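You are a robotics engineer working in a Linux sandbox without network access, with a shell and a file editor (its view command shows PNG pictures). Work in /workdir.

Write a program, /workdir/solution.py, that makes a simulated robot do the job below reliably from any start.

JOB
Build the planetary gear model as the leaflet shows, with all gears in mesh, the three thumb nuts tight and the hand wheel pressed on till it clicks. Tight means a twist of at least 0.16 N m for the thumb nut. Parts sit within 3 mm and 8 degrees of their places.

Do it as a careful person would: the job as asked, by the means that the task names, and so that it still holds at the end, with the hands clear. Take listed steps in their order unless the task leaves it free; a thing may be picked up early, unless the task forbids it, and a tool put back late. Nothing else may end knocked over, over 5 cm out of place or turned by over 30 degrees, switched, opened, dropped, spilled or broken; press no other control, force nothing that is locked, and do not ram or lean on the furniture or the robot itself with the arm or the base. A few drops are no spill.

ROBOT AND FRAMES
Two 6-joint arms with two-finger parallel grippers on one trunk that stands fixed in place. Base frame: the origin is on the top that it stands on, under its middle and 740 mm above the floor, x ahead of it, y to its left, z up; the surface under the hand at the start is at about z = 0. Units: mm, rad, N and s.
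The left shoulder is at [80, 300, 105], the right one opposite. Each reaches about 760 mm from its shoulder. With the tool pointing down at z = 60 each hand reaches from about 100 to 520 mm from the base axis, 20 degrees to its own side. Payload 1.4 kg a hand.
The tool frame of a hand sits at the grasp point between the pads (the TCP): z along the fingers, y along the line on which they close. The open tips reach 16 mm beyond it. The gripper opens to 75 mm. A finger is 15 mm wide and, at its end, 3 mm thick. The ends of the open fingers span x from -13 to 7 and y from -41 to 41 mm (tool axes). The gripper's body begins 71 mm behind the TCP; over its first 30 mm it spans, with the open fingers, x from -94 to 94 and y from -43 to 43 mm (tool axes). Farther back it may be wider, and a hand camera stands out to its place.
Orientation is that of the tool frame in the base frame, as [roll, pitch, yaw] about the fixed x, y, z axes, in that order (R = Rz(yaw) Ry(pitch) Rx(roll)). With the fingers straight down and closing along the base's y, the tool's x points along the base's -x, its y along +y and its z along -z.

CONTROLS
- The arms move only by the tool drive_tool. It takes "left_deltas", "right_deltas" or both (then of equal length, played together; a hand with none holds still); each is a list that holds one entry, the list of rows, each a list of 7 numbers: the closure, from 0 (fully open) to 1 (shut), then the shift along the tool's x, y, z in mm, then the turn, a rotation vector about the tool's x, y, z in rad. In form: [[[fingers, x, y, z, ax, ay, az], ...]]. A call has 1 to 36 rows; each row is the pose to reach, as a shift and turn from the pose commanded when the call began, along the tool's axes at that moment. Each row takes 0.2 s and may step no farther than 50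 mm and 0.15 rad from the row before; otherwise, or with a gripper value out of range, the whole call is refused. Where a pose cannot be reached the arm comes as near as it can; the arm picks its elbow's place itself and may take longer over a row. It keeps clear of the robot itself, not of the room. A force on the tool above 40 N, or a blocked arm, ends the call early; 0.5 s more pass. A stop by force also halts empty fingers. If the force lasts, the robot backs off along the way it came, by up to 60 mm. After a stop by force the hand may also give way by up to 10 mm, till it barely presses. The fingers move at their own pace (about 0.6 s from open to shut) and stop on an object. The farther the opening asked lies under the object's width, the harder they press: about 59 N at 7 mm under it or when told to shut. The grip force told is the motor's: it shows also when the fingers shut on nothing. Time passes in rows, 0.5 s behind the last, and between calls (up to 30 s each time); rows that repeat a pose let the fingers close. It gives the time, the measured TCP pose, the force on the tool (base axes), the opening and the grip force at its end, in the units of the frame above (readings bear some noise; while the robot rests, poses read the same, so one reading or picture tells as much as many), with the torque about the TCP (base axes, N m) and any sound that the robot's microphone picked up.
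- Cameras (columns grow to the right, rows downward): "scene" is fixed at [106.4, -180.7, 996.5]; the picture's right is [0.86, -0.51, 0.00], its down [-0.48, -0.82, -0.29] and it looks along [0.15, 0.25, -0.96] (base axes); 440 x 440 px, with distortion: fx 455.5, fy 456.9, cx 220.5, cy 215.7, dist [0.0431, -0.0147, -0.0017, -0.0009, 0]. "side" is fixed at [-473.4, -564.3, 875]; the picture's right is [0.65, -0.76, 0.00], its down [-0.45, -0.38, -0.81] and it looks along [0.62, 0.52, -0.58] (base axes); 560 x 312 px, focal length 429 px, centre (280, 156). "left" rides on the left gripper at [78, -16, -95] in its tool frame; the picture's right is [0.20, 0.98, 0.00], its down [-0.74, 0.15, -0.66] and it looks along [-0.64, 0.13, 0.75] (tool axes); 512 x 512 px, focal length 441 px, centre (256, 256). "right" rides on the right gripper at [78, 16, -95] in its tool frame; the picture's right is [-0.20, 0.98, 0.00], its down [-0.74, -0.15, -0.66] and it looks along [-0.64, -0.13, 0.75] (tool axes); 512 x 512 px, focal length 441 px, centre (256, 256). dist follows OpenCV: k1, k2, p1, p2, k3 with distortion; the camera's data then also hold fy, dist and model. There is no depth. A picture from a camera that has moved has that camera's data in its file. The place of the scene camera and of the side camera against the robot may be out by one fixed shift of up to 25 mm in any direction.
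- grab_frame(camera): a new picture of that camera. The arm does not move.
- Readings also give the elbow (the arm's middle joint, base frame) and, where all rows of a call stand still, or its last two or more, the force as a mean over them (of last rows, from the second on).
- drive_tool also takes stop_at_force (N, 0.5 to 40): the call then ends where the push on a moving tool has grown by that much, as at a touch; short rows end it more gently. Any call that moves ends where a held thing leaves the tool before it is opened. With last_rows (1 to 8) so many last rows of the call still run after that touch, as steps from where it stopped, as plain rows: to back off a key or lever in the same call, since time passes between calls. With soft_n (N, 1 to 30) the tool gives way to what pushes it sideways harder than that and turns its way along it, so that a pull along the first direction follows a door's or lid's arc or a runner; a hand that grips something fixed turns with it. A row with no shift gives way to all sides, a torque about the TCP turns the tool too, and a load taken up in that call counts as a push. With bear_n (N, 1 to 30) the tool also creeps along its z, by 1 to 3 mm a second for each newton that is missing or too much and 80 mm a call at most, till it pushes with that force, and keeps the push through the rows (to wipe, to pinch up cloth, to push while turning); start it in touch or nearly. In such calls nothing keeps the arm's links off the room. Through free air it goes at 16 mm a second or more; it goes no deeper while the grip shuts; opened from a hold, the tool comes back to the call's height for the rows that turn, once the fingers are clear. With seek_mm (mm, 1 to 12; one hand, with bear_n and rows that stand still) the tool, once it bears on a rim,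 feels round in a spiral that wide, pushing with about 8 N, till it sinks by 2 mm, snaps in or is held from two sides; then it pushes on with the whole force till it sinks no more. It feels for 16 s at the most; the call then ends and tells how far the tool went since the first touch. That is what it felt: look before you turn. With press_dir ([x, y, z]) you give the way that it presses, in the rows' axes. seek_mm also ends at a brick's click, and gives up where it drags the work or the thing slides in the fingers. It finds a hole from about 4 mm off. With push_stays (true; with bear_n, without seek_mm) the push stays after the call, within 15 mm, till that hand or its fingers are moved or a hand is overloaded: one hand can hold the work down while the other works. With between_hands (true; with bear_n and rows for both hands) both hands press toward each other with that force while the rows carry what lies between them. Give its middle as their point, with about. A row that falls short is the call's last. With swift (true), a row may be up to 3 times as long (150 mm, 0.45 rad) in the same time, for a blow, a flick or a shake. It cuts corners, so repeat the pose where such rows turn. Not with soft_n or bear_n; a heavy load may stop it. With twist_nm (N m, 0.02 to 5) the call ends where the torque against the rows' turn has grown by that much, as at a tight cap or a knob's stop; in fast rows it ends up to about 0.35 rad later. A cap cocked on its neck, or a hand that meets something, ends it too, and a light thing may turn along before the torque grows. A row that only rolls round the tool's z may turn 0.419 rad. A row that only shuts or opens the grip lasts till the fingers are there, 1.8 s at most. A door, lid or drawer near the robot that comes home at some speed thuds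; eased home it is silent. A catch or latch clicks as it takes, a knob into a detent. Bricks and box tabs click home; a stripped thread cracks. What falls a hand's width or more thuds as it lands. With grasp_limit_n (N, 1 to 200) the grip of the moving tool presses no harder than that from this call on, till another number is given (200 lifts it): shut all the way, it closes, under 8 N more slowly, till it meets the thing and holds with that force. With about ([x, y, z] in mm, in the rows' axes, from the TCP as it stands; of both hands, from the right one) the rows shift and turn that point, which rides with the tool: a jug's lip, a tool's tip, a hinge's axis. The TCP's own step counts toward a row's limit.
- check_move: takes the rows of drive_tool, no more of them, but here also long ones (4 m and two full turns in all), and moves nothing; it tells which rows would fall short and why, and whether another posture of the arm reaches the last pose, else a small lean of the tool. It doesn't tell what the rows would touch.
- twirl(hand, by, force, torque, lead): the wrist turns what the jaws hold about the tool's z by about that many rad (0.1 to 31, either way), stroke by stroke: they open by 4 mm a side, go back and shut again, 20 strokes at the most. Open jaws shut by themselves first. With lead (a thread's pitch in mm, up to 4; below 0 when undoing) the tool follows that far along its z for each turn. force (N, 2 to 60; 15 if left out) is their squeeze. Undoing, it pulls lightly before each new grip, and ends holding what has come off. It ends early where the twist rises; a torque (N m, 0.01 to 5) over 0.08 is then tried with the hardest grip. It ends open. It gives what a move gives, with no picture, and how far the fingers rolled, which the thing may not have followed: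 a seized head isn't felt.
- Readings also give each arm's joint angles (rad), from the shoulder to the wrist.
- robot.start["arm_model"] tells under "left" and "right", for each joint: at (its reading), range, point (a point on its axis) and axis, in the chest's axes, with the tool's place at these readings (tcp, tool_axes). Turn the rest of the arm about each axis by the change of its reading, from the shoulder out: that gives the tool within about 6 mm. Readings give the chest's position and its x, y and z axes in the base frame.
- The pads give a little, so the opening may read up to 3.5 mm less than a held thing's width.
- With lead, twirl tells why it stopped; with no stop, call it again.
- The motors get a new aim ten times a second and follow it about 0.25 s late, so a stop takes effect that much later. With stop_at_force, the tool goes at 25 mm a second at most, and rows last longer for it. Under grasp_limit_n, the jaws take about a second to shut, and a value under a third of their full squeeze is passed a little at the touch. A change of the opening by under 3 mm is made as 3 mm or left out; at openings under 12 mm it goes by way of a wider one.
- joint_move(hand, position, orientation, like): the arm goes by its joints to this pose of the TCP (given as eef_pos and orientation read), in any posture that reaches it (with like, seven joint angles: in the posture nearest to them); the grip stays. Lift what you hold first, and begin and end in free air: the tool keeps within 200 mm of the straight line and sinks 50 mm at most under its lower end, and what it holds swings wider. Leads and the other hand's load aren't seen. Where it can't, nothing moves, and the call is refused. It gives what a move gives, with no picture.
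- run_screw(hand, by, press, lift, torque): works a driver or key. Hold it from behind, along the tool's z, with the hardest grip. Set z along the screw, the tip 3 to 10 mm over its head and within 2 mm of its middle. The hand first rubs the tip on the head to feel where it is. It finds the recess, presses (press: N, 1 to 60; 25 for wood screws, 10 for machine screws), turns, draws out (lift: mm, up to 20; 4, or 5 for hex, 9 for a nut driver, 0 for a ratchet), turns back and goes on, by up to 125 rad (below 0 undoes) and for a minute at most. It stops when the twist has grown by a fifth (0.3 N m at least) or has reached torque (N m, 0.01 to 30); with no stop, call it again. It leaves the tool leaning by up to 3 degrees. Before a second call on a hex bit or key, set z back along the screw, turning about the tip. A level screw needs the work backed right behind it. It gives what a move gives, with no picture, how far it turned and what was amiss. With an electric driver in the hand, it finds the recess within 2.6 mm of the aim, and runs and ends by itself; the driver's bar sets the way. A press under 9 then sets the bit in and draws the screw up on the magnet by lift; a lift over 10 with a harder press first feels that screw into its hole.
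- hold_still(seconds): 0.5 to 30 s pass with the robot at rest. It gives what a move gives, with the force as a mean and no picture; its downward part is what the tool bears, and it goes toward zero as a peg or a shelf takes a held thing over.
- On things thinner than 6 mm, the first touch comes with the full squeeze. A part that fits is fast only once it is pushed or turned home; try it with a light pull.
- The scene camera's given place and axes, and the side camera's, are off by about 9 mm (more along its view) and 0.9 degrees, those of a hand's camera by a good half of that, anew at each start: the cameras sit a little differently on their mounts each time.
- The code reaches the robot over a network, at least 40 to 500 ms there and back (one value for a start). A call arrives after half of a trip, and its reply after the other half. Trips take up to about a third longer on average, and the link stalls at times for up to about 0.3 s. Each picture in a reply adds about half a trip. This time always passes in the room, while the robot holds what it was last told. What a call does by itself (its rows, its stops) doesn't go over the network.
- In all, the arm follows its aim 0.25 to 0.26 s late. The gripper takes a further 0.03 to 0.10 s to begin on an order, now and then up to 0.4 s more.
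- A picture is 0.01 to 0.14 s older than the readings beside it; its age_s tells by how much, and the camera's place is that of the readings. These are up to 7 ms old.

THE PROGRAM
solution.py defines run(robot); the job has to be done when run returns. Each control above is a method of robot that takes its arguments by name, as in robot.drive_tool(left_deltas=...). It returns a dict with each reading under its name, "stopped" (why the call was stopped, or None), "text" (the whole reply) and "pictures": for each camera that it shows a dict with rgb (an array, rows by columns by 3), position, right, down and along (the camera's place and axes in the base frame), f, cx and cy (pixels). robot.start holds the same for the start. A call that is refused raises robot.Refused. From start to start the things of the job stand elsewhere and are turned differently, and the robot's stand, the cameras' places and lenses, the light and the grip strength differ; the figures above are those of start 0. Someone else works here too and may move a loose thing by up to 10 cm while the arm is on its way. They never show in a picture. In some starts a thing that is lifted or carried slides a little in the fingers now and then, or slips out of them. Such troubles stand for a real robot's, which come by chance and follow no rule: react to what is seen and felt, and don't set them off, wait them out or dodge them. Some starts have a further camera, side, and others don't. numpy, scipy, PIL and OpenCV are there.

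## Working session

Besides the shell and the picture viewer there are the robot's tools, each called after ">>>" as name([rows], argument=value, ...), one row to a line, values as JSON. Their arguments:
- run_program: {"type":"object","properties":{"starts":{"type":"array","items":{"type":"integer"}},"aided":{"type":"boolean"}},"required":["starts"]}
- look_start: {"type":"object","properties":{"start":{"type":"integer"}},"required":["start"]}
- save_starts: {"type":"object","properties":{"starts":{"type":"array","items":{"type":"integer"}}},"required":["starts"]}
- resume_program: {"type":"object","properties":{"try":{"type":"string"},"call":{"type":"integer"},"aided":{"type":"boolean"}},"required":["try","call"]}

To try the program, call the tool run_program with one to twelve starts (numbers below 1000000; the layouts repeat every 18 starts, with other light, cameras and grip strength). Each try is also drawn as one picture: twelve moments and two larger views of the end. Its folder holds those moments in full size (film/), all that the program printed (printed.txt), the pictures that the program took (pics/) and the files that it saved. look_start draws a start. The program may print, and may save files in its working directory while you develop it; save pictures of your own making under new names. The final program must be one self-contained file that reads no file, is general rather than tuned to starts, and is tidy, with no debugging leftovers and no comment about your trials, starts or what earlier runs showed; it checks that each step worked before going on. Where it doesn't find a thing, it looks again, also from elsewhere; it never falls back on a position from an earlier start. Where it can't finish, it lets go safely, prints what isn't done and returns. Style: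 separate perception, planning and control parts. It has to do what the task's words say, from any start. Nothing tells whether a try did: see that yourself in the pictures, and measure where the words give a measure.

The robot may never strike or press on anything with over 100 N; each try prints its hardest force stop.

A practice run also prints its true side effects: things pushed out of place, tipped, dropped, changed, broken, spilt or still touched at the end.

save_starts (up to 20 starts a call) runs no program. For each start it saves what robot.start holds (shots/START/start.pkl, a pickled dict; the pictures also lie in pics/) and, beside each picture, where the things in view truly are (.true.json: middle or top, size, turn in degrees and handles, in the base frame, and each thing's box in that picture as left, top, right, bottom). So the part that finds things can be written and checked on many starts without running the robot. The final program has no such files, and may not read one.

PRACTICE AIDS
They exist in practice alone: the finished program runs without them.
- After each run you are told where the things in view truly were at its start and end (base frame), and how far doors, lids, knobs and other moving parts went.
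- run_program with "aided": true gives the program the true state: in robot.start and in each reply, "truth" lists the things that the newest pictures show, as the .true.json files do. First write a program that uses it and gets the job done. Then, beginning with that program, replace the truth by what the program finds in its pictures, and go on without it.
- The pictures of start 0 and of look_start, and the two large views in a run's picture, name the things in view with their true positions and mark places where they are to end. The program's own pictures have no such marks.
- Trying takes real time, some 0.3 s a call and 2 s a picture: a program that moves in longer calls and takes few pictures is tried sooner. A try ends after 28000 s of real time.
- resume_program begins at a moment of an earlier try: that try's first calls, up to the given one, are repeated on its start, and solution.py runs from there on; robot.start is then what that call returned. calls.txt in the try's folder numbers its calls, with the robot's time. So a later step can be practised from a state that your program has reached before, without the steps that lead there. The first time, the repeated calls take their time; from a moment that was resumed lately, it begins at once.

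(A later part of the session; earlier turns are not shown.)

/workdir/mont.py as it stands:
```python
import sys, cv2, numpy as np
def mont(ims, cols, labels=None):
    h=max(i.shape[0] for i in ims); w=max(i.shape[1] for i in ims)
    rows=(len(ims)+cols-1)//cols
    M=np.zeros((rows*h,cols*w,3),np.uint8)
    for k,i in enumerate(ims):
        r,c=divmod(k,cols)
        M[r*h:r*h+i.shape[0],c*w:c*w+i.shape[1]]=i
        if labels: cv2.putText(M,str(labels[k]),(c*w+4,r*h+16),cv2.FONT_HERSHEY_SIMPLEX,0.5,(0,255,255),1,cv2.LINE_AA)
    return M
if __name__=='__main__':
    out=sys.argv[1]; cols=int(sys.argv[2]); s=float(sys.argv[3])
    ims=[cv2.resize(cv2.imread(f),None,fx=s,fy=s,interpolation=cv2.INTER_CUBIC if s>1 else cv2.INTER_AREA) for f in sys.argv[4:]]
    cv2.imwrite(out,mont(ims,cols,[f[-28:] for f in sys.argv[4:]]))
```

```bash
cd /workdir && cat src/40*.py src/45*.py
```

```text
# ======================================================================
# Perception: one estimate of the arms' true kinematics and of where things lie
# ======================================================================

class ArmModel:
    """An arm's linkage with the errors that its readings do not show."""

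    SPREAD = dict(offset=[0.05] * 6, gain=[0.01] * 6, sag=[1e-6, 0.005, 0.005, 0.015, 0.02, 1e-6], play=[0.002] * 6,
                  stretch=[1.5] * 3, foot=[15, 15, 15, 0.007, 0.007], mount=[0.4, 0.3, 0.4, 0.002, 0.002, 0.002])
    SIGMA = np.concatenate(list(SPREAD.values()))
    MIDDLE = np.array([0.0, -1.0, 1.3, -0.3, 0.0, 0.0])
    PLAY = 0.0015

    def __init__(self, linkage, side, mount):
        self.linkage, self.side, self.seen_mount = linkage, side, mount
        self.balance = np.ones(3)       # gains that make grey things grey in its camera
        self.set(np.zeros(len(self.SIGMA)))

    def set(self, x):
        self.x = x
        parts = np.split(x * self.SIGMA, np.cumsum([len(v) for v in self.SPREAD.values()])[:-1])
        self.offset, self.gain, self.sag, self.play, self.stretch, foot, mount = parts
        self.stand = shift(*self.linkage.foot) @ from_twist(np.r_[foot, 0]) @ shift(*-self.linkage.foot)
        self.mount = self.seen_mount @ from_twist(mount)

    def load(self, u):
        """The torque of the arm's own weight about each joint, roughly, in N m."""
        T, axes, points = self.linkage.chain(u)
        centres = np.r_[(points[1:4] + points[2:5]) / 2, [0.7 * points[5] + 0.3 * T[:3, 3]]]
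        carried = np.array([1.2, 1.0, 0.5, 1.0]) * (np.array([1, 2, 3, 5]) >= np.arange(6)[:, None])
        lever = carried @ centres - carried.sum(1)[:, None] * points
        return np.sum(np.cross(lever, -0.00981 * UP) * axes, 1)

    def joint_error(self, u, slack, load):
        return self.offset + self.gain * (u - self.MIDDLE) + self.sag * load + self.play * slack

    def tool(self, u, slack):
        """The tool's true pose at these joint readings; `slack` (-1 to 1) tells which way each joint last moved."""
        return self.stand @ self.linkage.chain(u + self.joint_error(u, slack, self.load(u)), self.stretch)[0]

    def readings(self, T, slack=0.0):
        """The joint readings at which the tool is truly at T, or None."""
        true = u = self.linkage.angles(inverse(self.stand) @ T, self.stretch)
        if true is None:
            return None
        for _ in range(2):
            u = true - self.joint_error(u, slack, self.load(u))
        return u

    def camera(self, u, slack, load):
        """The camera's pose, and how the errors move it (as twists in the world's frame)."""
        T, axes, points = self.linkage.chain(u + self.joint_error(u, slack, load), self.stretch)
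        C = self.stand @ T @ self.mount
        joints = np.c_[np.cross(points, axes), axes].T
        links = np.diff(points[1:5], axis=0)
        arm = np.c_[joints, joints * (u - self.MIDDLE), joints * load, joints * slack,
                    np.c_[links / norm(links, axis=1)[:, None], np.zeros((3, 3))].T]
        J = np.c_[adjoint(self.stand) @ arm, adjoint(shift(*self.linkage.foot))[:, :5], adjoint(C)]
        return C, J * self.SIGMA


@dataclass(eq=False)
class Thing:
    shape: Shape
    pose: np.ndarray
    level: float = None     # the height of what it lies flat on, if that is known
    scores: dict = field(default_factory=dict)

    @property
    def position(self):
        return self.pose[:3, 3]


@dataclass(eq=False)
class View:
    """One picture: the arm's state, what was fitted in it, and the error that is the picture's own."""
    arm: ArmModel
    u: np.ndarray
    slack: np.ndarray
    picture: Picture
    fits: dict = field(default_factory=dict)
    jitter: np.ndarray = field(default_factory=lambda: np.zeros(6))
    number: object = field(default_factory=object)

    @property
    def tool(self):
        return self.arm.tool(self.u, self.slack) @ from_twist(self.jitter)

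    @property
    def camera(self):
        return self.tool @ self.arm.mount


class Map:
    """Least-squares estimate over all views. Older views are folded into a Gaussian prior."""

    JITTER = information(0.35, 0.35, 0.35, 0.0018, 0.0018, 0.0018)
    FLOOR = np.diag([0.05, 0.05, 0.05, 0.002, 0.002, 0.002]) ** 2

    def __init__(self, arms):
        self.arms, self.things, self.views = list(arms), [], []
        size = len(self.arms) * len(ArmModel.SIGMA)
        self.H, self.b, self.covariance = np.eye(size), np.zeros(size), np.eye(size)
        self.anchors = {}

    def columns(self, item):
        n = len(ArmModel.SIGMA)
        if isinstance(item, ArmModel):
            return n * self.arms.index(item) + np.arange(n)
        return n * len(self.arms) + 6 * self.things.index(item) + np.arange(6)

    def add(self, shape, T, spread=(30, 30, 30, 0.5, 0.5, 0.5)):
        thing = Thing(shape, T, shape.levels[0] if isinstance(shape, Base) else None)
        self.things.append(thing)
        self.anchors[thing] = T
        self.H, self.b, self.covariance = np.pad(self.H, (0, 6)), np.pad(self.b, (0, 6)), np.pad(self.covariance, (0, 6))
        self.H[-6:, -6:], self.covariance[-6:, -6:] = information(*spread), np.diag(np.square(spread))
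        return thing

    def remove(self, thing):
        """Drops a thing, but keeps what it has told about the arms."""
        if any(thing in view.fits for view in self.views):
            self.fold()
        out = self.columns(thing)
        self.add_rest(thing, self.H, self.b, self.state()[out])
        keep = np.setdiff1d(np.arange(len(self.b)), out)
        gain = self.H[np.ix_(keep, out)] @ np.linalg.inv(self.H[np.ix_(out, out)])
        self.H, self.b = self.H[np.ix_(keep, keep)] - gain @ self.H[np.ix_(out, keep)], self.b[keep] - gain @ self.b[out]
        self.covariance = self.covariance[np.ix_(keep, keep)]
        self.things.remove(thing)
        del self.anchors[thing]

    def state(self):
        return np.concatenate([arm.x for arm in self.arms] + [to_twist(inverse(self.anchors[t]) @ t.pose) for t in self.things])

    def add_rest(self, thing, H, b, at=np.zeros(6)):
        """Adds the belief that a thing lies flat on its level; `at` is the state in which it has its present pose."""
        if thing.level is not None:
            R = thing.pose[:3, :3]
            J = np.zeros((3, 6))
            J[0, :3], J[1:, 3:] = R[2] / 0.25, -(R @ skew(UP))[:2] / 0.002
            miss = np.r_[(thing.level - thing.position[2]) / 0.25, -R[:2, 2] / 0.002]
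            c = self.columns(thing)
            H[np.ix_(c, c)] += J.T @ J
            b[c] += J.T @ (miss + J @ at)

    def choose_levels(self, H, b):
        """Decides from the pictures alone which parts lie flat, and on what."""
        covariance = np.linalg.inv(H)
        step = covariance @ b
        for thing in (t for t in self.things if not isinstance(t.shape, Base)):
            c = self.columns(thing)
            T = thing.pose @ from_twist(step[c])
            doubt = np.sqrt(np.diag(covariance)[c])
            level = min(thing.shape.levels, key=lambda z: abs(z - T[2, 3]))
            flat = doubt[2] < 1.3 and abs(level - T[2, 3]) < 2 and tilt_of(T) < 0.035 + 2 * min(norm(doubt[3:5]), 0.025)
            thing.level = level if flat else None

    def equations(self, view):
        """The normal equations of a view: over its jitter, then its arm and its things."""
        C, arm = view.arm.camera(view.u, view.slack, view.arm.load(view.u))
        moves = np.c_[adjoint(C @ inverse(view.arm.mount)), arm]
        C = view.camera
        n = moves.shape[1]
        H, b = np.zeros((n + 6 * len(view.fits),) * 2), np.zeros(n + 6 * len(view.fits))
        for k, (thing, fit) in enumerate(view.fits.items()):
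            soften = np.linalg.inv(np.eye(6) + fit.H @ self.FLOOR)
            Hk, bk = soften @ fit.H, soften @ fit.b
            error = to_twist(inverse(fit.pose) @ inverse(C) @ thing.pose)
            weight = 1 / np.sqrt(1 + error @ Hk @ error / 30)
            J = np.c_[-adjoint(inverse(thing.pose)) @ moves, np.eye(6)]
            c = np.r_[:n, n + 6 * k:n + 6 * k + 6]
            H[np.ix_(c, c)] += weight * J.T @ Hk @ J
            b[c] += weight * J.T @ (bk - Hk @ error)
        weight = 1 / (1 + view.jitter @ self.JITTER @ view.jitter / 50)
        H[:6, :6] += weight * self.JITTER
        b[:6] -= weight * self.JITTER @ view.jitter
        own = np.linalg.solve(H[:6, :6], np.c_[H[:6, 6:], b[:6]])
        columns = np.concatenate([self.columns(item) for item in [view.arm, *view.fits]])
        return columns, H[6:, 6:] - H[6:, :6] @ own[:, :-1], b[6:] - H[6:, :6] @ own[:, -1], own

    def solve(self, rounds=2):
        for _ in range(rounds):
            H, b = self.H.copy(), self.b - self.H @ self.state()
            parts = [self.equations(view) for view in self.views]
            for c, Hv, bv, _ in parts:
                H[np.ix_(c, c)] += Hv
                b[c] += bv
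            for thing in (t for t in self.things if isinstance(t.shape, Base)):
                self.add_rest(thing, H, b)
            self.choose_levels(H, b)
            for thing in (t for t in self.things if not isinstance(t.shape, Base)):
                self.add_rest(thing, H, b)
            step = np.linalg.solve(H, b)
            for arm in self.arms:
                arm.set(arm.x + step[self.columns(arm)])
            for thing in self.things:
                thing.pose = thing.pose @ from_twist(step[self.columns(thing)])
            for view, (c, _, _, own) in zip(self.views, parts):
                view.jitter = view.jitter + own[:, -1] - own[:, :-1] @ step[c]
        self.covariance = np.linalg.inv(H)

    def fold(self):
        """Moves all open views into the prior."""
        self.b = self.b - self.H @ self.state()
        self.anchors = {thing: thing.pose for thing in self.things}
        for c, Hv, bv, _ in map(self.equations, self.views):
            self.H[np.ix_(c, c)] += Hv
            self.b[c] += bv
        self.b += self.H @ self.state()
        self.views = []

    def doubt(self, view, thing):
        """Covariance of a thing's pose against a view's camera, in the thing's frame."""
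        C, arm = view.arm.camera(view.u, view.slack, view.arm.load(view.u))
        back = adjoint(inverse(thing.pose))
        J, K = np.c_[-back @ arm, np.eye(6)], back @ adjoint(C @ inverse(view.arm.mount))
        c = np.r_[self.columns(view.arm), self.columns(thing)]
        return J @ self.covariance[np.ix_(c, c)] @ J.T + K @ np.linalg.inv(self.JITTER) @ K.T


def trust(thing):
    """The evidence that a part is where the map has it."""
    return sum(max(score - 0.5, -0.12) for score in thing.scores.values())


class Floor:
    """What the table top looks like from above: bare, covered by a wooden board, or neither."""
    ORIGIN, GRAIN, SIZE = np.array([-60.0, -700.0]), 3.0, (240, 480)

    def __init__(self):
        self.votes = np.zeros((3, *self.SIZE), np.float32)
        self.points = np.dstack([*np.indices(self.SIZE) * self.GRAIN + self.ORIGIN[:, None, None], np.full(self.SIZE, 4.0)])

    def add(self, view):
        points = apply(inverse(view.camera), self.points)
        uv = view.picture.project(points)
        weight = view.picture.shows(uv) * (points[..., 2] > 20) * ramp(norm(points, axis=2), 450, 200) ** 2
        r, g, b = np.moveaxis(sample(view.picture.image, uv), 2, 0) + 1
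        wood = (b / r < 0.7) & (g / r < 0.9) & (g / r > 0.55) & (r > 35)
        bare = (np.abs(b / r - 1) < 0.22) & (np.abs(g / r - 1) < 0.14) & (r > 45)
        self.votes += weight * np.array([bare, wood, ~(wood | bare)])

    def at(self, grid, points):
        cells = np.clip(np.round((np.asarray(points)[..., :2] - self.ORIGIN) / self.GRAIN).astype(int), 0, np.array(self.SIZE) - 1)
        return grid[cells[..., 0], cells[..., 1]]

    def heights(self):
        wood = np.uint8(self.votes[1] > self.votes[0])
        wood = cv2.morphologyEx(cv2.morphologyEx(wood, cv2.MORPH_OPEN, np.ones((3, 3))), cv2.MORPH_CLOSE, np.ones((13, 13)))
        return 6.0 * cv2.morphologyEx(wood, cv2.MORPH_OPEN, np.ones((17, 17)))

    def coverage(self):
        return cv2.blur(np.minimum(self.votes.sum(0), 1), (41, 41))

    def room(self):
        """The distance from each cell to the nearest one that is not bare table."""
        bare = np.uint8(self.votes[0] > self.votes[1] + self.votes[2])
        return self.GRAIN * cv2.distanceTransform(cv2.morphologyEx(bare, cv2.MORPH_CLOSE, np.ones((2, 2))), cv2.DIST_L2, 3)


class Room:
    """What stands round the work: the bench to its left, the leaflet behind it, the wall to its right, the robot's mast."""
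    MAST = 55.0             # how near to its axis a hand may come

    def __init__(self):
        self.middle = self.bench = None
        self.doubt = 22.0       # how far the bench may be from where it is taken to be

    def place(self, base):
        self.middle, self.bench = base[:2], shift(base[0], base[1] + 410, Bench.top)

    def find_bench(self, views):
        spread = np.diag([16, 12, 1, 0.003, 0.003, 0.03]) ** 2
        fits = [(fit_shape(v.picture, Bench(), inverse(v.camera) @ self.bench, spread), v) for v in views
                if norm(v.camera[:2, 3] - self.bench[:2, 3]) < 260]
        fits = [(fit, v) for fit, v in fits if fit.seen > 0.35 and fit.score > 0.25]
        if fits:
            fit, view = max(fits, key=lambda item: item[0].score)
            self.bench, self.doubt = view.camera @ fit.pose, 3.0

    def gap(self, points):
        """How far these points keep from all this."""
        mast = norm(points[:, :2], axis=1) - self.MAST
        if self.middle is None:
            return mast.min()
        x, y, z = (apply(inverse(self.bench), points) + (self.doubt, self.doubt, 0)).T
        bench, upon_bench = np.max([-x, -y, z], 0), np.max([55 - x, 30 - y, z - 150], 0)
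        x, y, z = (points - (*self.middle, 0)).T
        return np.min([mast, bench, upon_bench, np.maximum(200 + 0.2 * z - x, np.abs(y - 50) - 240), y + 600])

    def overlap(self, point, radius):
        """How far a circle round a point has to move to the right to be clear of the bench."""
        if self.middle is None:
            return 0.0
        x, y, _ = apply(inverse(self.bench), point) + self.doubt
        return max(0.0, y + np.sqrt(radius ** 2 - min(x, 0) ** 2)) if x > -radius else 0.0


class Scene:
    """Keeps track of the base and of the loose parts through the views of both hands."""

    def __init__(self, arms):
        self.map, self.floor, self.room = Map(arms), Floor(), Room()
        self.model, self.base = Base(), None
        self.greys = {}         # for each calibrated arm, the colours in which its camera saw the slate
        self.misses = []        # places at which a part was not there to be taken

    @property
    def parts(self):
        return [thing for thing in self.map.things if thing is not self.base]

    def bodies(self, but=None):
        """Everything known to stand about, as (shape, pose)."""
        return [(t.shape, t.pose) for t in self.map.things if t is not but and (t is self.base or trust(t) > 0)]

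    def in_front(self, view, but=None, extra=()):
        """The bodies near a view's line of sight, in the camera's frame."""
        back = inverse(view.camera)
        bodies = [(shape, back @ T) for shape, T in [*self.bodies(but), *extra]]
        return [(shape, T) for shape, T in bodies if T[2, 3] > 0 and (np.abs(T[:2, 3]) < 0.6 * T[2, 3] + 1.5 * shape.radius).all()]

    def track(self, view, thing, extra=(), least=0.6):
        """Fits a known thing where it should be in a view. None if it is not in sight."""
        T = inverse(view.camera) @ thing.pose
        if norm(T[:3, 3]) > min(600 if thing is self.base else 430, (view.camera[2, 3] - thing.position[2]) / 0.3):
            return None
        others = self.in_front(view, thing, extra)
        if view.picture.visible(thing.shape, T, others)[1] < least:
            return None
        slack = (0.5, 0.5, 0.5, 0, 0, 0) if thing is self.base else (1.5, 1.5, 1.5, 0.01, 0.01, 0.01)
        return fit_shape(view.picture, thing.shape, T, 4 * self.map.doubt(view, thing) + np.diag(slack) ** 2, others)

    def observe(self, view, extra=(), parts=None, shaded=None):
        """Refines the map with what a view shows of the base and of these parts (of all, if none are named).

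        `shaded` is a part right under the hand, of which fainter edges will do."""
        if view not in self.map.views:
            self.map.views.append(view)
        if view.arm not in self.greys and not self.calibrate(view):
            return
        for group in ([self.base], self.parts if parts is None else parts):
            for thing in (t for t in group if t not in view.fits):
                fit = self.track(view, thing, extra, 0.2 if thing is self.base else 0.35 if thing.shape.radius > 40 else 0.6)
                if fit:
                    thing.scores[view.number] = fit.score
                    if fit.score > (0.35 if thing in (self.base, shaded) else 0.48):
                        view.fits[thing] = fit
            self.map.solve(1)
        if self.base in view.fits and not self.model.mounted:
            self.balance(view)

    def calibrate(self, view):
        """Ties an arm to the map by a first sight of the base."""
        fit = find_base(view.picture, view.camera, self.model, loose=True)
        if fit:
            self.base = self.base or self.map.add(self.model, view.camera @ fit.pose)
            view.fits[self.base], self.greys[view.arm] = fit, []
            self.map.solve(4)
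            self.room.place(self.base.position)
        return fit is not None

    def refind_base(self, view, extra=(), anywhere=False):
        """Looks for a base that has been moved: close by, or anywhere in the view. Tells whether it is found."""
        others = self.in_front(view, self.base, extra)
        spread = (8, 8, 1, 0.005, 0.005, 0.08)
        fit = fit_shape(view.picture, self.model, inverse(view.camera) @ self.base.pose, np.diag(spread) ** 2, others)
        if fit.score < 0.38 and anywhere:
            fit = find_base(view.picture, view.camera, self.model, False, others) or fit
        if fit.score < 0.38 or fit.seen < 0.2:
            return False
        view.fits[self.renew(self.base, spread, view.camera @ fit.pose)] = fit
        self.map.views += [view] * (view not in self.map.views)
        self.map.solve(2)
        return True

    def balance(self, view):
        uv = view.picture.project(apply(view.fits[self.base].pose, arc(58, 0, 10)[:, :3]))
        uv = uv[view.picture.shows(uv)]
        if len(uv) > 15:
            grey = np.median(sample(view.picture.rgb, uv[None])[0], 0) + 1.0
            self.greys[view.arm].append(grey / grey.mean())
            view.arm.balance = 1 / np.median(self.greys[view.arm], 0)

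    def explore(self, view, shapes, raised=0.0, tumbled=False):
        """Adds the parts of these shapes that a view shows and the map lacks: on the table, or raised on the base."""
        def wanted(shape, T):
            known = any(t.shape is shape and norm(t.position[:2] - T[:2, 3]) < 1.5 * shape.radius for t in self.parts)
            supported = not raised or norm(T[:2, 3] - self.base.position[:2]) < 100
            resting = -10 < shape.lowest(T) - raised < 32 and (tumbled or tilt_of(T) < 0.8)
            return not known and supported and resting and -50 < T[0, 3] < 600 and self.room.gap(T[None, :3, 3]) > -self.room.doubt

        for shape, fit in detect(view.picture, view.camera, shapes, wanted, self.in_front(view), raised, tumbled):
            thing = self.map.add(shape, view.camera @ fit.pose, (10, 10, 10, 0.2, 0.2, 0.2))
            thing.scores[view.number], view.fits[thing] = fit.score, fit
        self.map.solve(2)

    def reorient(self, thing, views):
        """Tries a part in all the ways it can lie against these views together, and enters it anew if another is better."""
        shape, middle = thing.shape, apply(thing.pose, thing.shape.middle)
        sights = [(view.picture, inverse(view.camera), self.in_front(view, thing)) for view in views]

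        def merit(T):
            return sum(picture.slide(shape, back @ T, 3, others)[0] for picture, back, others in sights)

        best = max((shape.centred(R, middle) for R in shape.orientations()), key=merit)
        if len(views) > 1 and merit(best) > merit(thing.pose):
            self.discard(thing)
            self.map.add(shape, best, (2, 2, 2, 0.07, 0.07, 0.07))

    def note_part(self, shape, T):
        """Enters a part that a hand has left at T."""
        self.map.add(shape, T, (2, 2, 1, 0.01, 0.01, 0.03)).scores[None] = 1.5
        self.map.solve(1)

    def missed(self, thing):
        """How often a hand has failed to take a part at this place."""
        return sum(norm(place[:2] - thing.position[:2]) < 8 for place in self.misses)

    def discard(self, thing):
        for view in self.map.views:
            view.fits.pop(thing, None)
        self.map.remove(thing)

    def weed(self):
        """Checks all parts against all open views, and drops those that these do not bear out."""
        for _ in range(2):
            for view in self.map.views:
                self.observe(view)
                view.picture.forget()
            kept = []
            for thing in sorted(self.parts, key=trust, reverse=True):
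                clash = any(max(t.shape.radius, thing.shape.radius) < 25 and norm(t.position - thing.position)
                            < 0.8 * (t.shape.radius + thing.shape.radius) for t in kept)
                if trust(thing) > 0 and not clash:
                    kept.append(thing)
                else:
                    self.discard(thing)

    def settle(self):
        """Notes what the open views show of the table top, and closes them."""
        for view in self.map.views:
            if view.arm in self.greys:
                self.floor.add(view)
                view.picture.forget()
        self.map.fold()

    def renew(self, thing, spread, T=None):
        """Allows for a thing having been moved by about this much, or to T. Gives its new entry in the map."""
        new = self.map.add(thing.shape, thing.pose if T is None else T, spread)
        new.scores = dict(thing.scores)
        self.base = new if thing is self.base else self.base
        self.map.remove(thing)
        return new

    def fit_held(self, view, load):
        """Measures how a part lies in the fingers; it may have slid since it was taken."""
        back, others = inverse(view.arm.mount), self.in_front(view)
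        others = [(shape, T) for shape, T in others if shape is self.model]
        to_part = adjoint(pose(load.expected[:3, :3].T))
        firm, slid = (to_part @ np.diag(s) ** 2 @ to_part.T for s in ((0.8, 0.5, 0.7, 0.008, 0.02, 0.05), (4, 1, 4, 0.03, 0.15, 0.15)))
        fit = fit_shape(view.picture, load.shape, back @ load.expected, firm, others, shaded=True)
        other = fit_shape(view.picture, load.shape, back @ load.pose, slid, others, shaded=True)
        if other.score > fit.score + 0.05:
            fit, load.expected = other, view.arm.mount @ other.pose
        if fit.score > 0.28:
            load.pose = view.arm.mount @ fit.pose
        return fit

    def fit_mounted(self, view, shape, seat, extra=(), turn=0.02, lift=1.0):
        """Fits a part near a seat on the base. Gives its pose in the base's frame, and the fit."""
        rest = Base()
        rest.mounted = [(s, T) for s, T in self.model.mounted if s is not shape or norm(T[:3, 3] - seat[:3, 3]) > 1]
        base = inverse(view.camera) @ self.base.pose
        others = [(rest, base)] + [(s, inverse(view.camera) @ T) for s, T in extra]
        doubt = np.diag([0.6, 0.6, lift, 0.02 * lift, 0.02 * lift, turn]) ** 2
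        fit = fit_shape(view.picture, shape, base @ seat, doubt, others, shaded=True)
        return inverse(base) @ fit.pose, fit

    def find_on_pin(self, view, shape, seat, top):
        """The pose, in the base's frame, of a part that is on its pin at any height up to `top`. None if it is not seen."""
        best, least = None, 0.36
        for z in np.arange(0, top - seat[2, 3] + 2, 3):
            T, fit = self.fit_mounted(view, shape, shift(z=z) @ seat, turn=0.15, lift=1.5)
            if fit.score > least and fit.seen > 0.25:
                best, least = pose(rz(yaw_of(T)), (*seat[:2, 3], T[2, 3])), fit.score + 0.06 * (z == 0)
        return best

    def fit_gears(self, view, extra=()):
        """Measures how the mounted gears are turned. Gives the seats of those in view, each with whether its gear is on it."""
        seats = []
        for k, (shape, T) in enumerate(self.model.mounted):
            if shape in (SUN, PLANET):
                found, fit = self.fit_mounted(view, shape, T, extra, turn=0.15, lift=0.3)
                if fit.score > 0.4 and fit.seen > 0.2:
                    self.model.mounted[k] = shape, pose(rz(yaw_of(found)), T[:3, 3])
                if fit.seen > 0.35 and shape is PLANET:
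                    seats.append((k, fit.score > 0.28 and found[2, 3] < T[2, 3] + 1.3))
        return seats


@dataclass
class Load:
    """A part in a hand: its pose in the tool's frame as measured, and as the grasp lets one expect."""
    shape: Shape
    pose: np.ndarray
    expected: np.ndarray
    width: float
```

```bash
cd /workdir && cat o12.py && cat hooks.py && cat off.py && cat exp.py && cat o10.py
```

```text
from off import *
from scipy.optimize import least_squares
y,c,side,T,AX,PT,U=pickle.load(open('self_all.pkl','rb'))
def seg(p,a,b):
    d=b-a; t=np.clip(((p-a)*d).sum(-1)/(d*d).sum(-1),0,1); return norm(p-a-t[...,None]*d,axis=-1)
PAIR=np.array([[-3,36,8,8],[-15,40,-25,16],[-5,50,-62,15],[-45,50,-72,15],[-78,45,-78,18]],float)
ONE=np.array([[82,-18,-104,16],[30,-5,-125,18],[-44,0,-110,42],[-44,0,-165,40]],float)
def gaps(p,side=side,T=T,AX=AX,PT=PT):
    A=p[:20].reshape(5,4); B=p[20:36].reshape(4,4); m=p[36:41]; r=p[41:]
    S=np.r_[A,A*(1,-1,1,1),B]
    loc=np.repeat(S[None,:,:3],len(side),0); loc[:,:,1]*=side[:,None]
    P=loc@T[:,:3,:3].transpose(0,2,1)+T[:,None,:3,3]
    motor=PT[:,4]+m[0]*AX[:,4]+m[1]*(PT[:,3]-PT[:,4])/74
    P=np.concatenate([P,motor[:,None],(PT[:,3]+m[4]*AX[:,4])[:,None]],1); R=np.r_[S[:,3],m[2],m[3]]
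    f=PT[:,None,0]; out=(PT[:,None,1]-f)/20
    G=[seg(P,f*(1,1,0),f*(1,1,0)+r[8]*UP)-r[0],seg(P,f+r[9]*out+r[11]*UP-r[10]*AX[:,None,1],f+r[9]*out+r[11]*UP+r[10]*AX[:,None,1])-r[1],seg(P,PT[:,None,1],PT[:,None,2])-r[2],
       seg(P,np.zeros(3),r[4]*UP)-r[3],seg(P,np.array([r[7],0,r[12]]),np.array([r[6],0,500]))-r[5]]
    q=P-f*(1,1,0); q=np.abs(q)-r[13:16]; G.append(norm(np.maximum(q,0),axis=-1)+np.minimum(q.max(-1),0))
    return np.array(G)-R
if __name__=='__main__':
  p0=np.r_[PAIR.ravel(),ONE.ravel(),65,10,42,45,0, 50,45,35,46,70,30,-200,0,60,20,15,0,100,45,115,70]
  w=np.full(len(p0),1/20.); w[-10]=1/100
  p=p0
  for sc in (6,2.5):
    def res(p):
        g=gaps(p); g=-sc/2*np.log(np.exp(-np.clip(g,-60,200)*2/sc).sum((0,2)))
        return np.r_[np.sqrt(np.logaddexp(0,-np.where(y,g,-g)/sc)+1e-9),(p-p0)*w]
    p=least_squares(res,p,loss='soft_l1',max_nfev=18).x
    g=gaps(p).min((0,2)); print(sc,'err',((g>0)!=y).sum(),'bad with gap>3,6,10',[int((~y&(g>k)).sum()) for k in (3,6,10)],'ok with gap<-3,-6,-10',[int((y&(g<-k)).sum()) for k in (3,6,10)])
  print(p[:36].reshape(9,4).round(0),p[36:41].round(0),p[41:].round(1)); np.save('selfp.npy',p)
  G=gaps(p); k=G.transpose(1,0,2).reshape(len(y),-1).argmin(1)[~y]; print(np.bincount(k,minlength=96).reshape(6,16))
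  for i in np.where(~y&(g>10))[0][:25]: print(side[i],U[i].round(2),T[i,:3,3].round(0),round(g[i]))
import dev,resource,contextlib
from dev import *
def a_look(v,scout,hand,parts=None,shaded=None):
    it=[(t.shape,f.pose,(0,255,0)) for t,f in v.fits.items()]
    if not hand.load: overlay(v,it,'look')
    b=scout.scene.base
    if STAGE: log('look',hand.side,'jit',tw(from_twist(v.jitter)),'BASE %.2f'%b.scores.get(v.number,-1),' '.join('%s:%.2f'%(t.shape.name[:4],t.scores[v.number]) for t in scout.scene.parts if v.number in t.scores))
wrapm(Scout,'look',after=a_look)
def a_held(f,scene,v,load):
    overlay(v,[(t.shape,g.pose,(0,255,0)) for t,g in v.fits.items()]+[(load.shape,f.pose,(255,0,255))],'held')
    log(' held %.2f seen %.2f'%(f.score,f.seen),tw(inverse(load.expected)@load.pose),'part in base',tw(inverse(scene.base.pose)@v.tool@load.pose))
wrapm(Scene,'fit_held',after=a_held)
def a_mounted(r,scene,v,shape,seat,*a,**k):
    if k.get('lift')==1.5 and k.get('turn'): return
    log(' mounted',shape.name,'%.2f seen %.2f'%(r[1].score,r[1].seen),tw(inverse(seat)@r[0]),'z %.2f'%r[0][2,3],'yaw %.1f'%np.degrees(wrap(yaw_of(r[0]),shape.period or 7)))
    if shape is NUT: overlay(v,[(t.shape,g.pose,(0,255,0)) for t,g in v.fits.items()]+[(shape,r[1].pose,(255,0,255))],'on_nut')
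wrapm(Scene,'fit_mounted',after=a_mounted)
def a_pin(T,scene,v,shape,seat,top):
    f=scene.fit_mounted(v,shape,seat if T is None else T,turn=0.15,lift=1.5)[1]
    log(' ONPIN',shape.name,None if T is None else 'z %.2f (seat %.0f)'%(T[2,3],seat[2,3]),'%.2f seen %.2f'%(f.score,f.seen))
    overlay(v,[(t.shape,g.pose,(0,255,0)) for t,g in v.fits.items()]+[(shape,f.pose,(255,0,255))],'on_'+shape.name[:3])
wrapm(Scene,'find_on_pin',after=a_pin)
wrapm(Scene,'refind_base',after=lambda r,s,v,*a,**k:log('REFIND',r,k,tw(s.base.pose)))
def save(job):
    for v in job.scene.map.views: v.picture.forget()
    dump(job,'state_%d.gz'%dev.R.n)
def usage(): u=resource.getrusage(resource.RUSAGE_SELF); return 't=%.0f cpu=%.0f real=%.0f mem=%d'%(dev.R.t,u.ru_utime+u.ru_stime,time.time()-T0,u.ru_maxrss/1024)
def b_advance(job,step): save(job); log('=====',step.name,'' if step.placed is None else 'placed z %.2f'%step.placed[2,3],usage())
wrapm(Job,'advance',before=b_advance)
def parts(s): return [where(t) for t in sorted(s.parts,key=lambda t:t.shape.name)]
def b_recover(job,step,place): save(job); log('##### recover',step.name,place,usage())
wrapm(Job,'recover',before=b_recover,after=lambda r,job,*a:log('##### recovered',*parts(job.scene)))
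def a_survey(r,s):
    global STAGE; STAGE=1
    log('base',tw(s.scene.base.pose),'bench',s.scene.room.bench[:3,3]-s.scene.base.position,s.scene.room.doubt,'lacking',[x.name for x in s.lacking()],*parts(s.scene))
wrapm(Scout,'survey',after=a_survey)
wrapm(Scout,'search',before=lambda s,*a:log('search',a,[x.name for x in s.lacking()]))
wrapm(Scout,'confirm',before=lambda s,t:t and log('confirm',*map(where,t)),after=lambda r,s,t:t and log('  ->',*[where(p) for p in s.scene.parts if any(norm(p.position-q.position)<30 for q in t)]))
def b_take(f,plan,thing): log('take',plan.hand.side,where(thing),'cost %.1f'%plan.cost,'RELAY %s'%plan.goal[:3,3] if plan.relay else '','tilt %.2f'%tilt_of(thing.pose@plan.grasp@pose(POINTING_DOWN)))
wrapm(Fitter,'take',before=b_take)
wrapm(Fitter,'set_down',before=lambda f,p:log('set_down',p.goal[:3,3],p.cost))
wrapm(Fitter,'turn_nut',after=lambda r,f,h,s,a,**k:log('  turn %.2f of %.2f'%(r,a[-1]),list(k),state(h),'z %.2f'%s.placed[2,3],'t=%.0f'%dev.R.t))
wrapm(Fitter,'snug',after=lambda r,*a:log('  SNUG',r,a[3:]))
def inbase(h): return [tw(inverse(JOB.scene.base.pose)@h.tool@h.load.pose)] if h.load else []
wrapm(Hand,'move',after=lambda r,h,*g,**k:log('  move',(h.tool[:3,3]-g[-1][:3,3]).round(1),'F',h.force,*inbase(h)))
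wrapm(Hand,'press',after=lambda r,h,f,t:log('  press %d %.1fs'%(f,t),state(h),*inbase(h)))
wrapm(Hand,'grip',after=lambda r,h,o,**k:log('  grip %.1f'%o,k or '',state(h)))
_init=Trouble.__init__
def t_init(s,*a): _init(s,*a); log('TROUBLE',a,'<-',' '.join(f.name for f in traceback.extract_stack()[:-1] if f.filename.endswith('core.py')))
Trouble.__init__=t_init
STAGE=0; T0=time.time()
def run(robot):
    global JOB,STAGE
    import exp
    out=sys.stdout
    with open('log.txt','w') as f, contextlib.redirect_stdout(f):
        JOB=begin(robot); STAGE=bool(JOB.scene.base)
        try: exp.run(JOB,int(os.getcwd().split('start')[-1].split('/')[0]))
        except Exception:
            traceback.print_exc(file=sys.stdout); print(traceback.format_exc()[-500:],file=out)
            for h in JOB.hands:
                with contextlib.suppress(Exception): h.frame()
        log('END',usage()); save(JOB)
    print('left:',len(JOB.steps),[s.name for s in JOB.steps[:1]],'troubles',sum(s.troubles for s in JOB.done+JOB.steps),usage())
"""offline: views from a run's pictures"""
from dev import *
import dev,json
class Refused(Exception): pass
class FR: start={}; Refused=Refused
dev.R=Rec(FR())
def load(run,n): return undump(f'/workdir/runs/{run}/state_{n}.gz')
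def frames(run,side=None):
    out=[]
    for f in glob.glob(f'/workdir/runs/{run}/pics/*.png'):
        n,s=os.path.basename(f)[:-4].split('_')
        if s in ('left','right') and side in (None,s): out.append((int(n),s,f))
    return sorted(out)
def view(job,f,opening=75):
    side=f[:-4].split('_')[-1]; h=job.hands[side=='right']
    fr={k:np.array(v) if isinstance(v,list) else v for k,v in json.load(open(f[:-3]+'json')).items()}; fr['rgb']=cv2.imread(f)[:,:,::-1].copy()
    p=Picture(fr,h.arm.balance); p.mask_gripper(h.arm.mount,opening)
    return View(h.arm,h.linkage.angles(p.reported@inverse(nominal_mount(side))),np.zeros(6),p)
def draw(v,items,s=2,box=None):
    pic=v.picture; im=cv2.resize((255*(pic.rgb[:,:,::-1]/255.)**.7).astype(np.uint8),None,fx=s,fy=s,interpolation=cv2.INTER_CUBIC)
    for shape,T,col in items:
        for p in pic.project(apply(T,pic.visible(shape,T,spacing=5)[0][:,:3])): cv2.circle(im,tuple((((p+.5)*s-.5)*16).astype(int)),12,col,-1,cv2.LINE_AA,4)
    if box is not None:
        c=(pic.project(box[0])*s).astype(int); r=box[1]*s; im=np.pad(im,((r,r),(r,r),(0,0)))[max(c[1],0):c[1]+2*r,max(c[0],0):c[0]+2*r]
    return im[::-1,::-1].copy()
def by_call(run):
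    calls=[int(l.split()[0]) for l in open(f'/workdir/runs/{run}/calls.txt') if 'grab_frame' in l]
    fs=[f for n,s,f in frames(run) if n>0]
    return dict(zip(calls[::-1],fs[::-1])) if len(calls)>=len(fs) else (len(calls),len(fs))
def closeup(v,items,point,r=40,s=5):
    im=cv2.resize((255*(v.picture.rgb[:,:,::-1]/255.)**.75).astype(np.uint8),None,fx=s,fy=s,interpolation=cv2.INTER_CUBIC)
    for shape,T in items:
        for p in v.picture.project(apply(T,v.picture.visible(shape,T)[0][:,:3])): cv2.circle(im,tuple(((p+.5)*s).astype(int)),1,(0,255,0),-1)
    c=np.clip((v.picture.project(point)*s).astype(int),0,511*s); r*=s
    return np.pad(im,((r,r),(r,r),(0,0)))[c[1]:c[1]+2*r,c[0]:c[0]+2*r][::-1,::-1].copy()
from dev import *
import hooks,dev
def only(job,*keep):
    job.steps[:]=[s for s in job.steps if any(k in s.name for k in keep)]
def drops(*shapes):
    """practice the recovery: open the fingers once in mid-carry"""
    todo=list(shapes); f=Hand.drive
    def drive(h,rows,**o):
        if h.load and h.load.shape in todo and not o and traceback.extract_stack()[-3].name=='travel':
            todo.remove(h.load.shape); k=max(2,len(rows)//2); log('DROP',h.load.shape.name)
            R=[[h.closure if i<k-1 else 1-min(75,h.opening+14)/75,*map(float,r)] for i,r in enumerate(rows[:k+1])]; R+=[[1.0,*R[-1][1:]]]*4
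            r=h.robot.drive_tool(**{h.side+'_deltas':[R]}); return r
        return f(h,rows,**o)
    Hand.drive=drive
def topple(job,shape,lean=-.62):
    P=job.planner; o=[]
    for t in (t for t in job.scene.parts if t.shape is shape):
        P.refresh(t); o+=[(*p,h,t) for h in job.hands for p in itertools.islice(P.picks(h,t,.6,[]),1)]
    _,g,h,t=min(o,key=lambda x:x[0]); job.fitter.take(Plan(h,g,t.pose,0),t)
    for x in [x for x in job.scene.parts if x.shape is shape]: job.scene.discard(x)
    c=[]
    for a in np.arange(24)*PI/12:
        T=shape.centred(tool_axes(a,lean)@g[:3,:3].T,P.spare_place(shape,h)[:3,3]); T=shift(z=-min(shape.lowest(T),P.headroom(T@g,30,0)-2.5,apply(T@g,HAND_BODY)[:,2].min()-8))@T
        c.append((P.strain(h,T@g,(0,30))+P.crowding(T@g,30),a,T))
    c,a,T=min(c); log('topple',c,a,shape.lowest(T))
    job.fitter.set_down(Plan(h,g,T,0,True))
    for x in [x for x in job.scene.parts if x.shape is shape and tilt_of(x.pose)<.3 and norm(x.position-T[:3,3])>50]: job.scene.discard(x)
MODE=open('/workdir/mode.txt').read().split()
def run(job,start):
    try:
        if 'raw' in MODE: return exec(open('/workdir/case.py').read(),{**globals(),**locals()})
        if not job.scene.base: job.survey()
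        if 'full' not in MODE: exec(open('/workdir/case.py').read(),{**globals(),**locals()})
        job.build()
    except job.errors as e: log('STOPPED',repr(e)); traceback.print_exc(file=sys.stdout)
    job.stand_back()
from off import *
from mont import mont
ims=[]
for run,st,ns,shape in (('039_start86',366,(368,370),PLANET),('039_start86',391,(393,395),PLANET),('039_start72',889,(891,893),NUT)):
    fr=by_call(run); job=load(run,st); step=job.steps[0]
    class CM:
        def check_move(s,**k): return {'text':''}
    for h in job.hands: h.robot=CM()
    plan,t=job.choose(step); tool=t.pose@plan.grasp; print(where(t),'tips',apply(tool,finger_points(50)[[0,3,30,33]]).round(1),'up',t.pose[:3,2],'y',tool[:3,1],'z',tool[:3,2])
    for n in ns:
        v=view(job,fr[n]); f=fit_shape(v.picture,shape,inverse(v.camera)@t.pose,np.diag([2,2,2,.05,.05,.1])**2,shaded=True); print(n,f.score)
        ims.append(closeup(v,[(shape,f.pose)],apply(f.pose,shape.middle),130,2))
cv2.imwrite('view/a.png',mont(ims,3,['']*len(ims)))
```

```bash
cd /workdir && cat dev.py && cat case.py && cat lg.sh && cat ed.py && cat lint.py
```

```text
"""dev wrapper: logging, overlays, checkpoints"""
import sys,os,pickle,time,glob,gzip,traceback
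sys.path.insert(0,'/workdir')
import core
from core import *
np.set_printoptions(precision=2,suppress=True,linewidth=220)
SH={s.name:s for s in LOOKS}
class Rec:
    def __init__(s,robot,n=0): s.robot,s.n,s.start,s.Refused,s.t=robot,n,robot.start,robot.Refused,0; s.truth=None; s.seen=set()
    def __getattr__(s,name):
        f=getattr(s.robot,name)
        def g(**k):
            s.n+=1; r=f(**k); s.t=r.get('time',s.t); s.truth=r.get('truth') or s.truth
            if r.get('stopped') or any('out of reach' in x for x in r): log('!!',name,r.get('stopped'),[x for x in r if 'out of reach' in x])
            if name!='check_move':
                odd=[l for l in r['text'].split('\n') if l.strip() and not l.startswith(('time','left_','right_','chest','left joints','right joints','taken'))]
                new=[l for l in odd if l[:14] not in s.seen or any(w in l.lower() for w in ('sound','heard','click','thud','crack'))]
                s.seen|={l[:14] for l in odd}
                if new: log('TEXT',name,new,[x for x in r if not x.startswith(('left_','right_','chest'))])
            return r
        return g
R=None
def log(*a): print('[%d]'%(R.n if R else 0),*a,flush=True)
class P(pickle.Pickler):
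    def persistent_id(s,o):
        if isinstance(o,Rec): return 'robot'
        if isinstance(o,Shape) and o.name in SH: return o.name
class U(pickle.Unpickler):
    def persistent_load(s,i): return R if i=='robot' else SH[i]
    def find_class(s,m,n): return R.Refused if n=='Refused' else super().find_class(m,n)
def dump(o,f):
    with gzip.open(f,'wb',1) as g: P(g).dump(o)
def undump(f):
    with gzip.open(f,'rb') as g: return U(g).load()
def overlay(view,items,tag):
    pic=view.picture; s=2
    im=cv2.resize((255*(pic.rgb[:,:,::-1]/255.)**.7).astype(np.uint8),None,fx=s,fy=s,interpolation=cv2.INTER_CUBIC)
    for k,(shape,T,col) in enumerate(items):
        E=pic.visible(shape,T,[(a,b) for j,(a,b,_) in enumerate(items) if j!=k])[0]
        for p in pic.project(apply(T,E[:,:3])): cv2.circle(im,tuple((((p+.5)*s-.5)*16).astype(int)),12,col,-1,cv2.LINE_AA,4)
    os.makedirs('ov',exist_ok=True); cv2.imwrite('ov/%04d_%s.jpg'%(R.n,tag),im[::-1,::-1])
def wrapm(cls,name,before=None,after=None):
    f=getattr(cls,name)
    def g(*a,**k):
        if before: before(*a,**k)
        r=f(*a,**k)
        if after: after(r,*a,**k)
        return r
    setattr(cls,name,g)
def tw(T): x=to_twist(T); return '(%.2f %.2f %.2f | %.1f %.1f %.1f)'%(*x[:3],*np.degrees(x[3:]))
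def where(t): return '%s(%.0f,%.0f,%.1f t%.0f|%.2f/%d)'%(t.shape.name[:7],*t.position,np.degrees(tilt_of(t.pose)),trust(t),len(t.scores))
def state(h): return 'F%s T%s w%.1f'%(h.force,h.torque,h.opening)
def begin(robot):
    global R
    R=Rec(robot); job=None
    if 'arm_model' not in robot.start or robot.start['time']>0:
        f=open('/workdir/resume.txt').read().strip(); R.n=int(f.split('_')[-1].split('.')[0]); job=undump(f)
        log('resumed',f)
    return job or Job(R)
h=job.hands[start%2]; rng=np.random.default_rng(start); out=[]
job.hands[1-start%2].park(); h.park()
while len(out)<900:
    near=start%4>=2
    ang=h.inward*rng.uniform(*( (0.7,2.2) if near else (-0.2,0.5)))
    reach=rng.uniform(*((110,330) if near else (40,260))); z=rng.uniform(0,150)
    R=tool_axes(ang+rng.uniform(-2,2),rng.uniform(-.75,.75)*(rng.random()<.7),rng.uniform(-.3,.3)*(rng.random()<.3))
    T=pose(R,(*(h.linkage.foot+reach*ray(ang))[:2],z)); u=h.linkage.angles(T)
    if h.linkage.margin(u)<.03: continue
    c=float(rng.choice([0,.7]))
    row=to_twist(inverse(h.reading)@T)
    t=h.robot.check_move(**{h.side+'_deltas':[[[c,*map(float,row)]]]})['text']
    out.append((h.side,u,c,t))
pickle.dump((out,h.linkage),open('self.pkl','wb'))
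#!/bin/bash
grep -v '  move\|\] look\|  grip\|  press\| held\|mounted\|  turn \|confirm\|  ->' runs/$1/log.txt | cut -c1-${2:-200}
def edit(p,*pairs):
    p='/workdir/'+p
    s=open(p).read()
    for a,b in pairs:
        assert s.count(a)==1,(p,a,s.count(a))
        s=s.replace(a,b)
    open(p,'w').write(s)
def between(p,a,b,new):
    p='/workdir/'+p
    s=open(p).read(); assert s.count(a)==1,(a,s.count(a)); i=s.index(a); j=s.index(b,i) if b else len(s)
    open(p,'w').write(s[:i]+new+s[j:])
import ast,sys,builtins,symtable,numpy as np,cv2
f=sys.argv[1] if len(sys.argv)>1 else 'core.py'
src=open(f).read(); tree=ast.parse(src)
top=symtable.symtable(src,f,'exec'); G={s.get_name() for s in top.get_symbols() if s.is_assigned() or s.is_imported() or s.is_namespace()}
used=set()
def walk(t):
    for s in t.get_symbols():
        n=s.get_name()
        if s.is_referenced() and (s.is_global() or t is top):
            used.add(n)
            if n not in G and not hasattr(builtins,n): print('undefined',n,'in',t.get_name())
    for c in t.get_children(): walk(c)
walk(top)
print('unused globals',G-used-{'run'})
D=set();U=set()
for n in ast.walk(tree):
    if isinstance(n,ast.Attribute): (D if isinstance(n.ctx,ast.Store) else U).add(n.attr)
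    if isinstance(n,ast.ClassDef):
        for b in n.body:
            if isinstance(b,ast.FunctionDef): D.add(b.name)
            else:
                for x in ast.walk(b):
                    if isinstance(x,ast.Name) and isinstance(x.ctx,ast.Store): D.add(x.id)
from scipy.spatial.transform import Rotation
import itertools,contextlib
K=set().union(*map(dir,(np,np.linalg,np.ndarray,np.random,np.random.Generator,cv2,dict,list,str,set,Rotation,itertools,contextlib)))
print('unknown attrs',U-D-K); print('unused attrs',{d for d in D-U if not d.startswith('__')})
print('long lines',[i+1 for i,l in enumerate(src.split('\n')) if len(l)>140])
```

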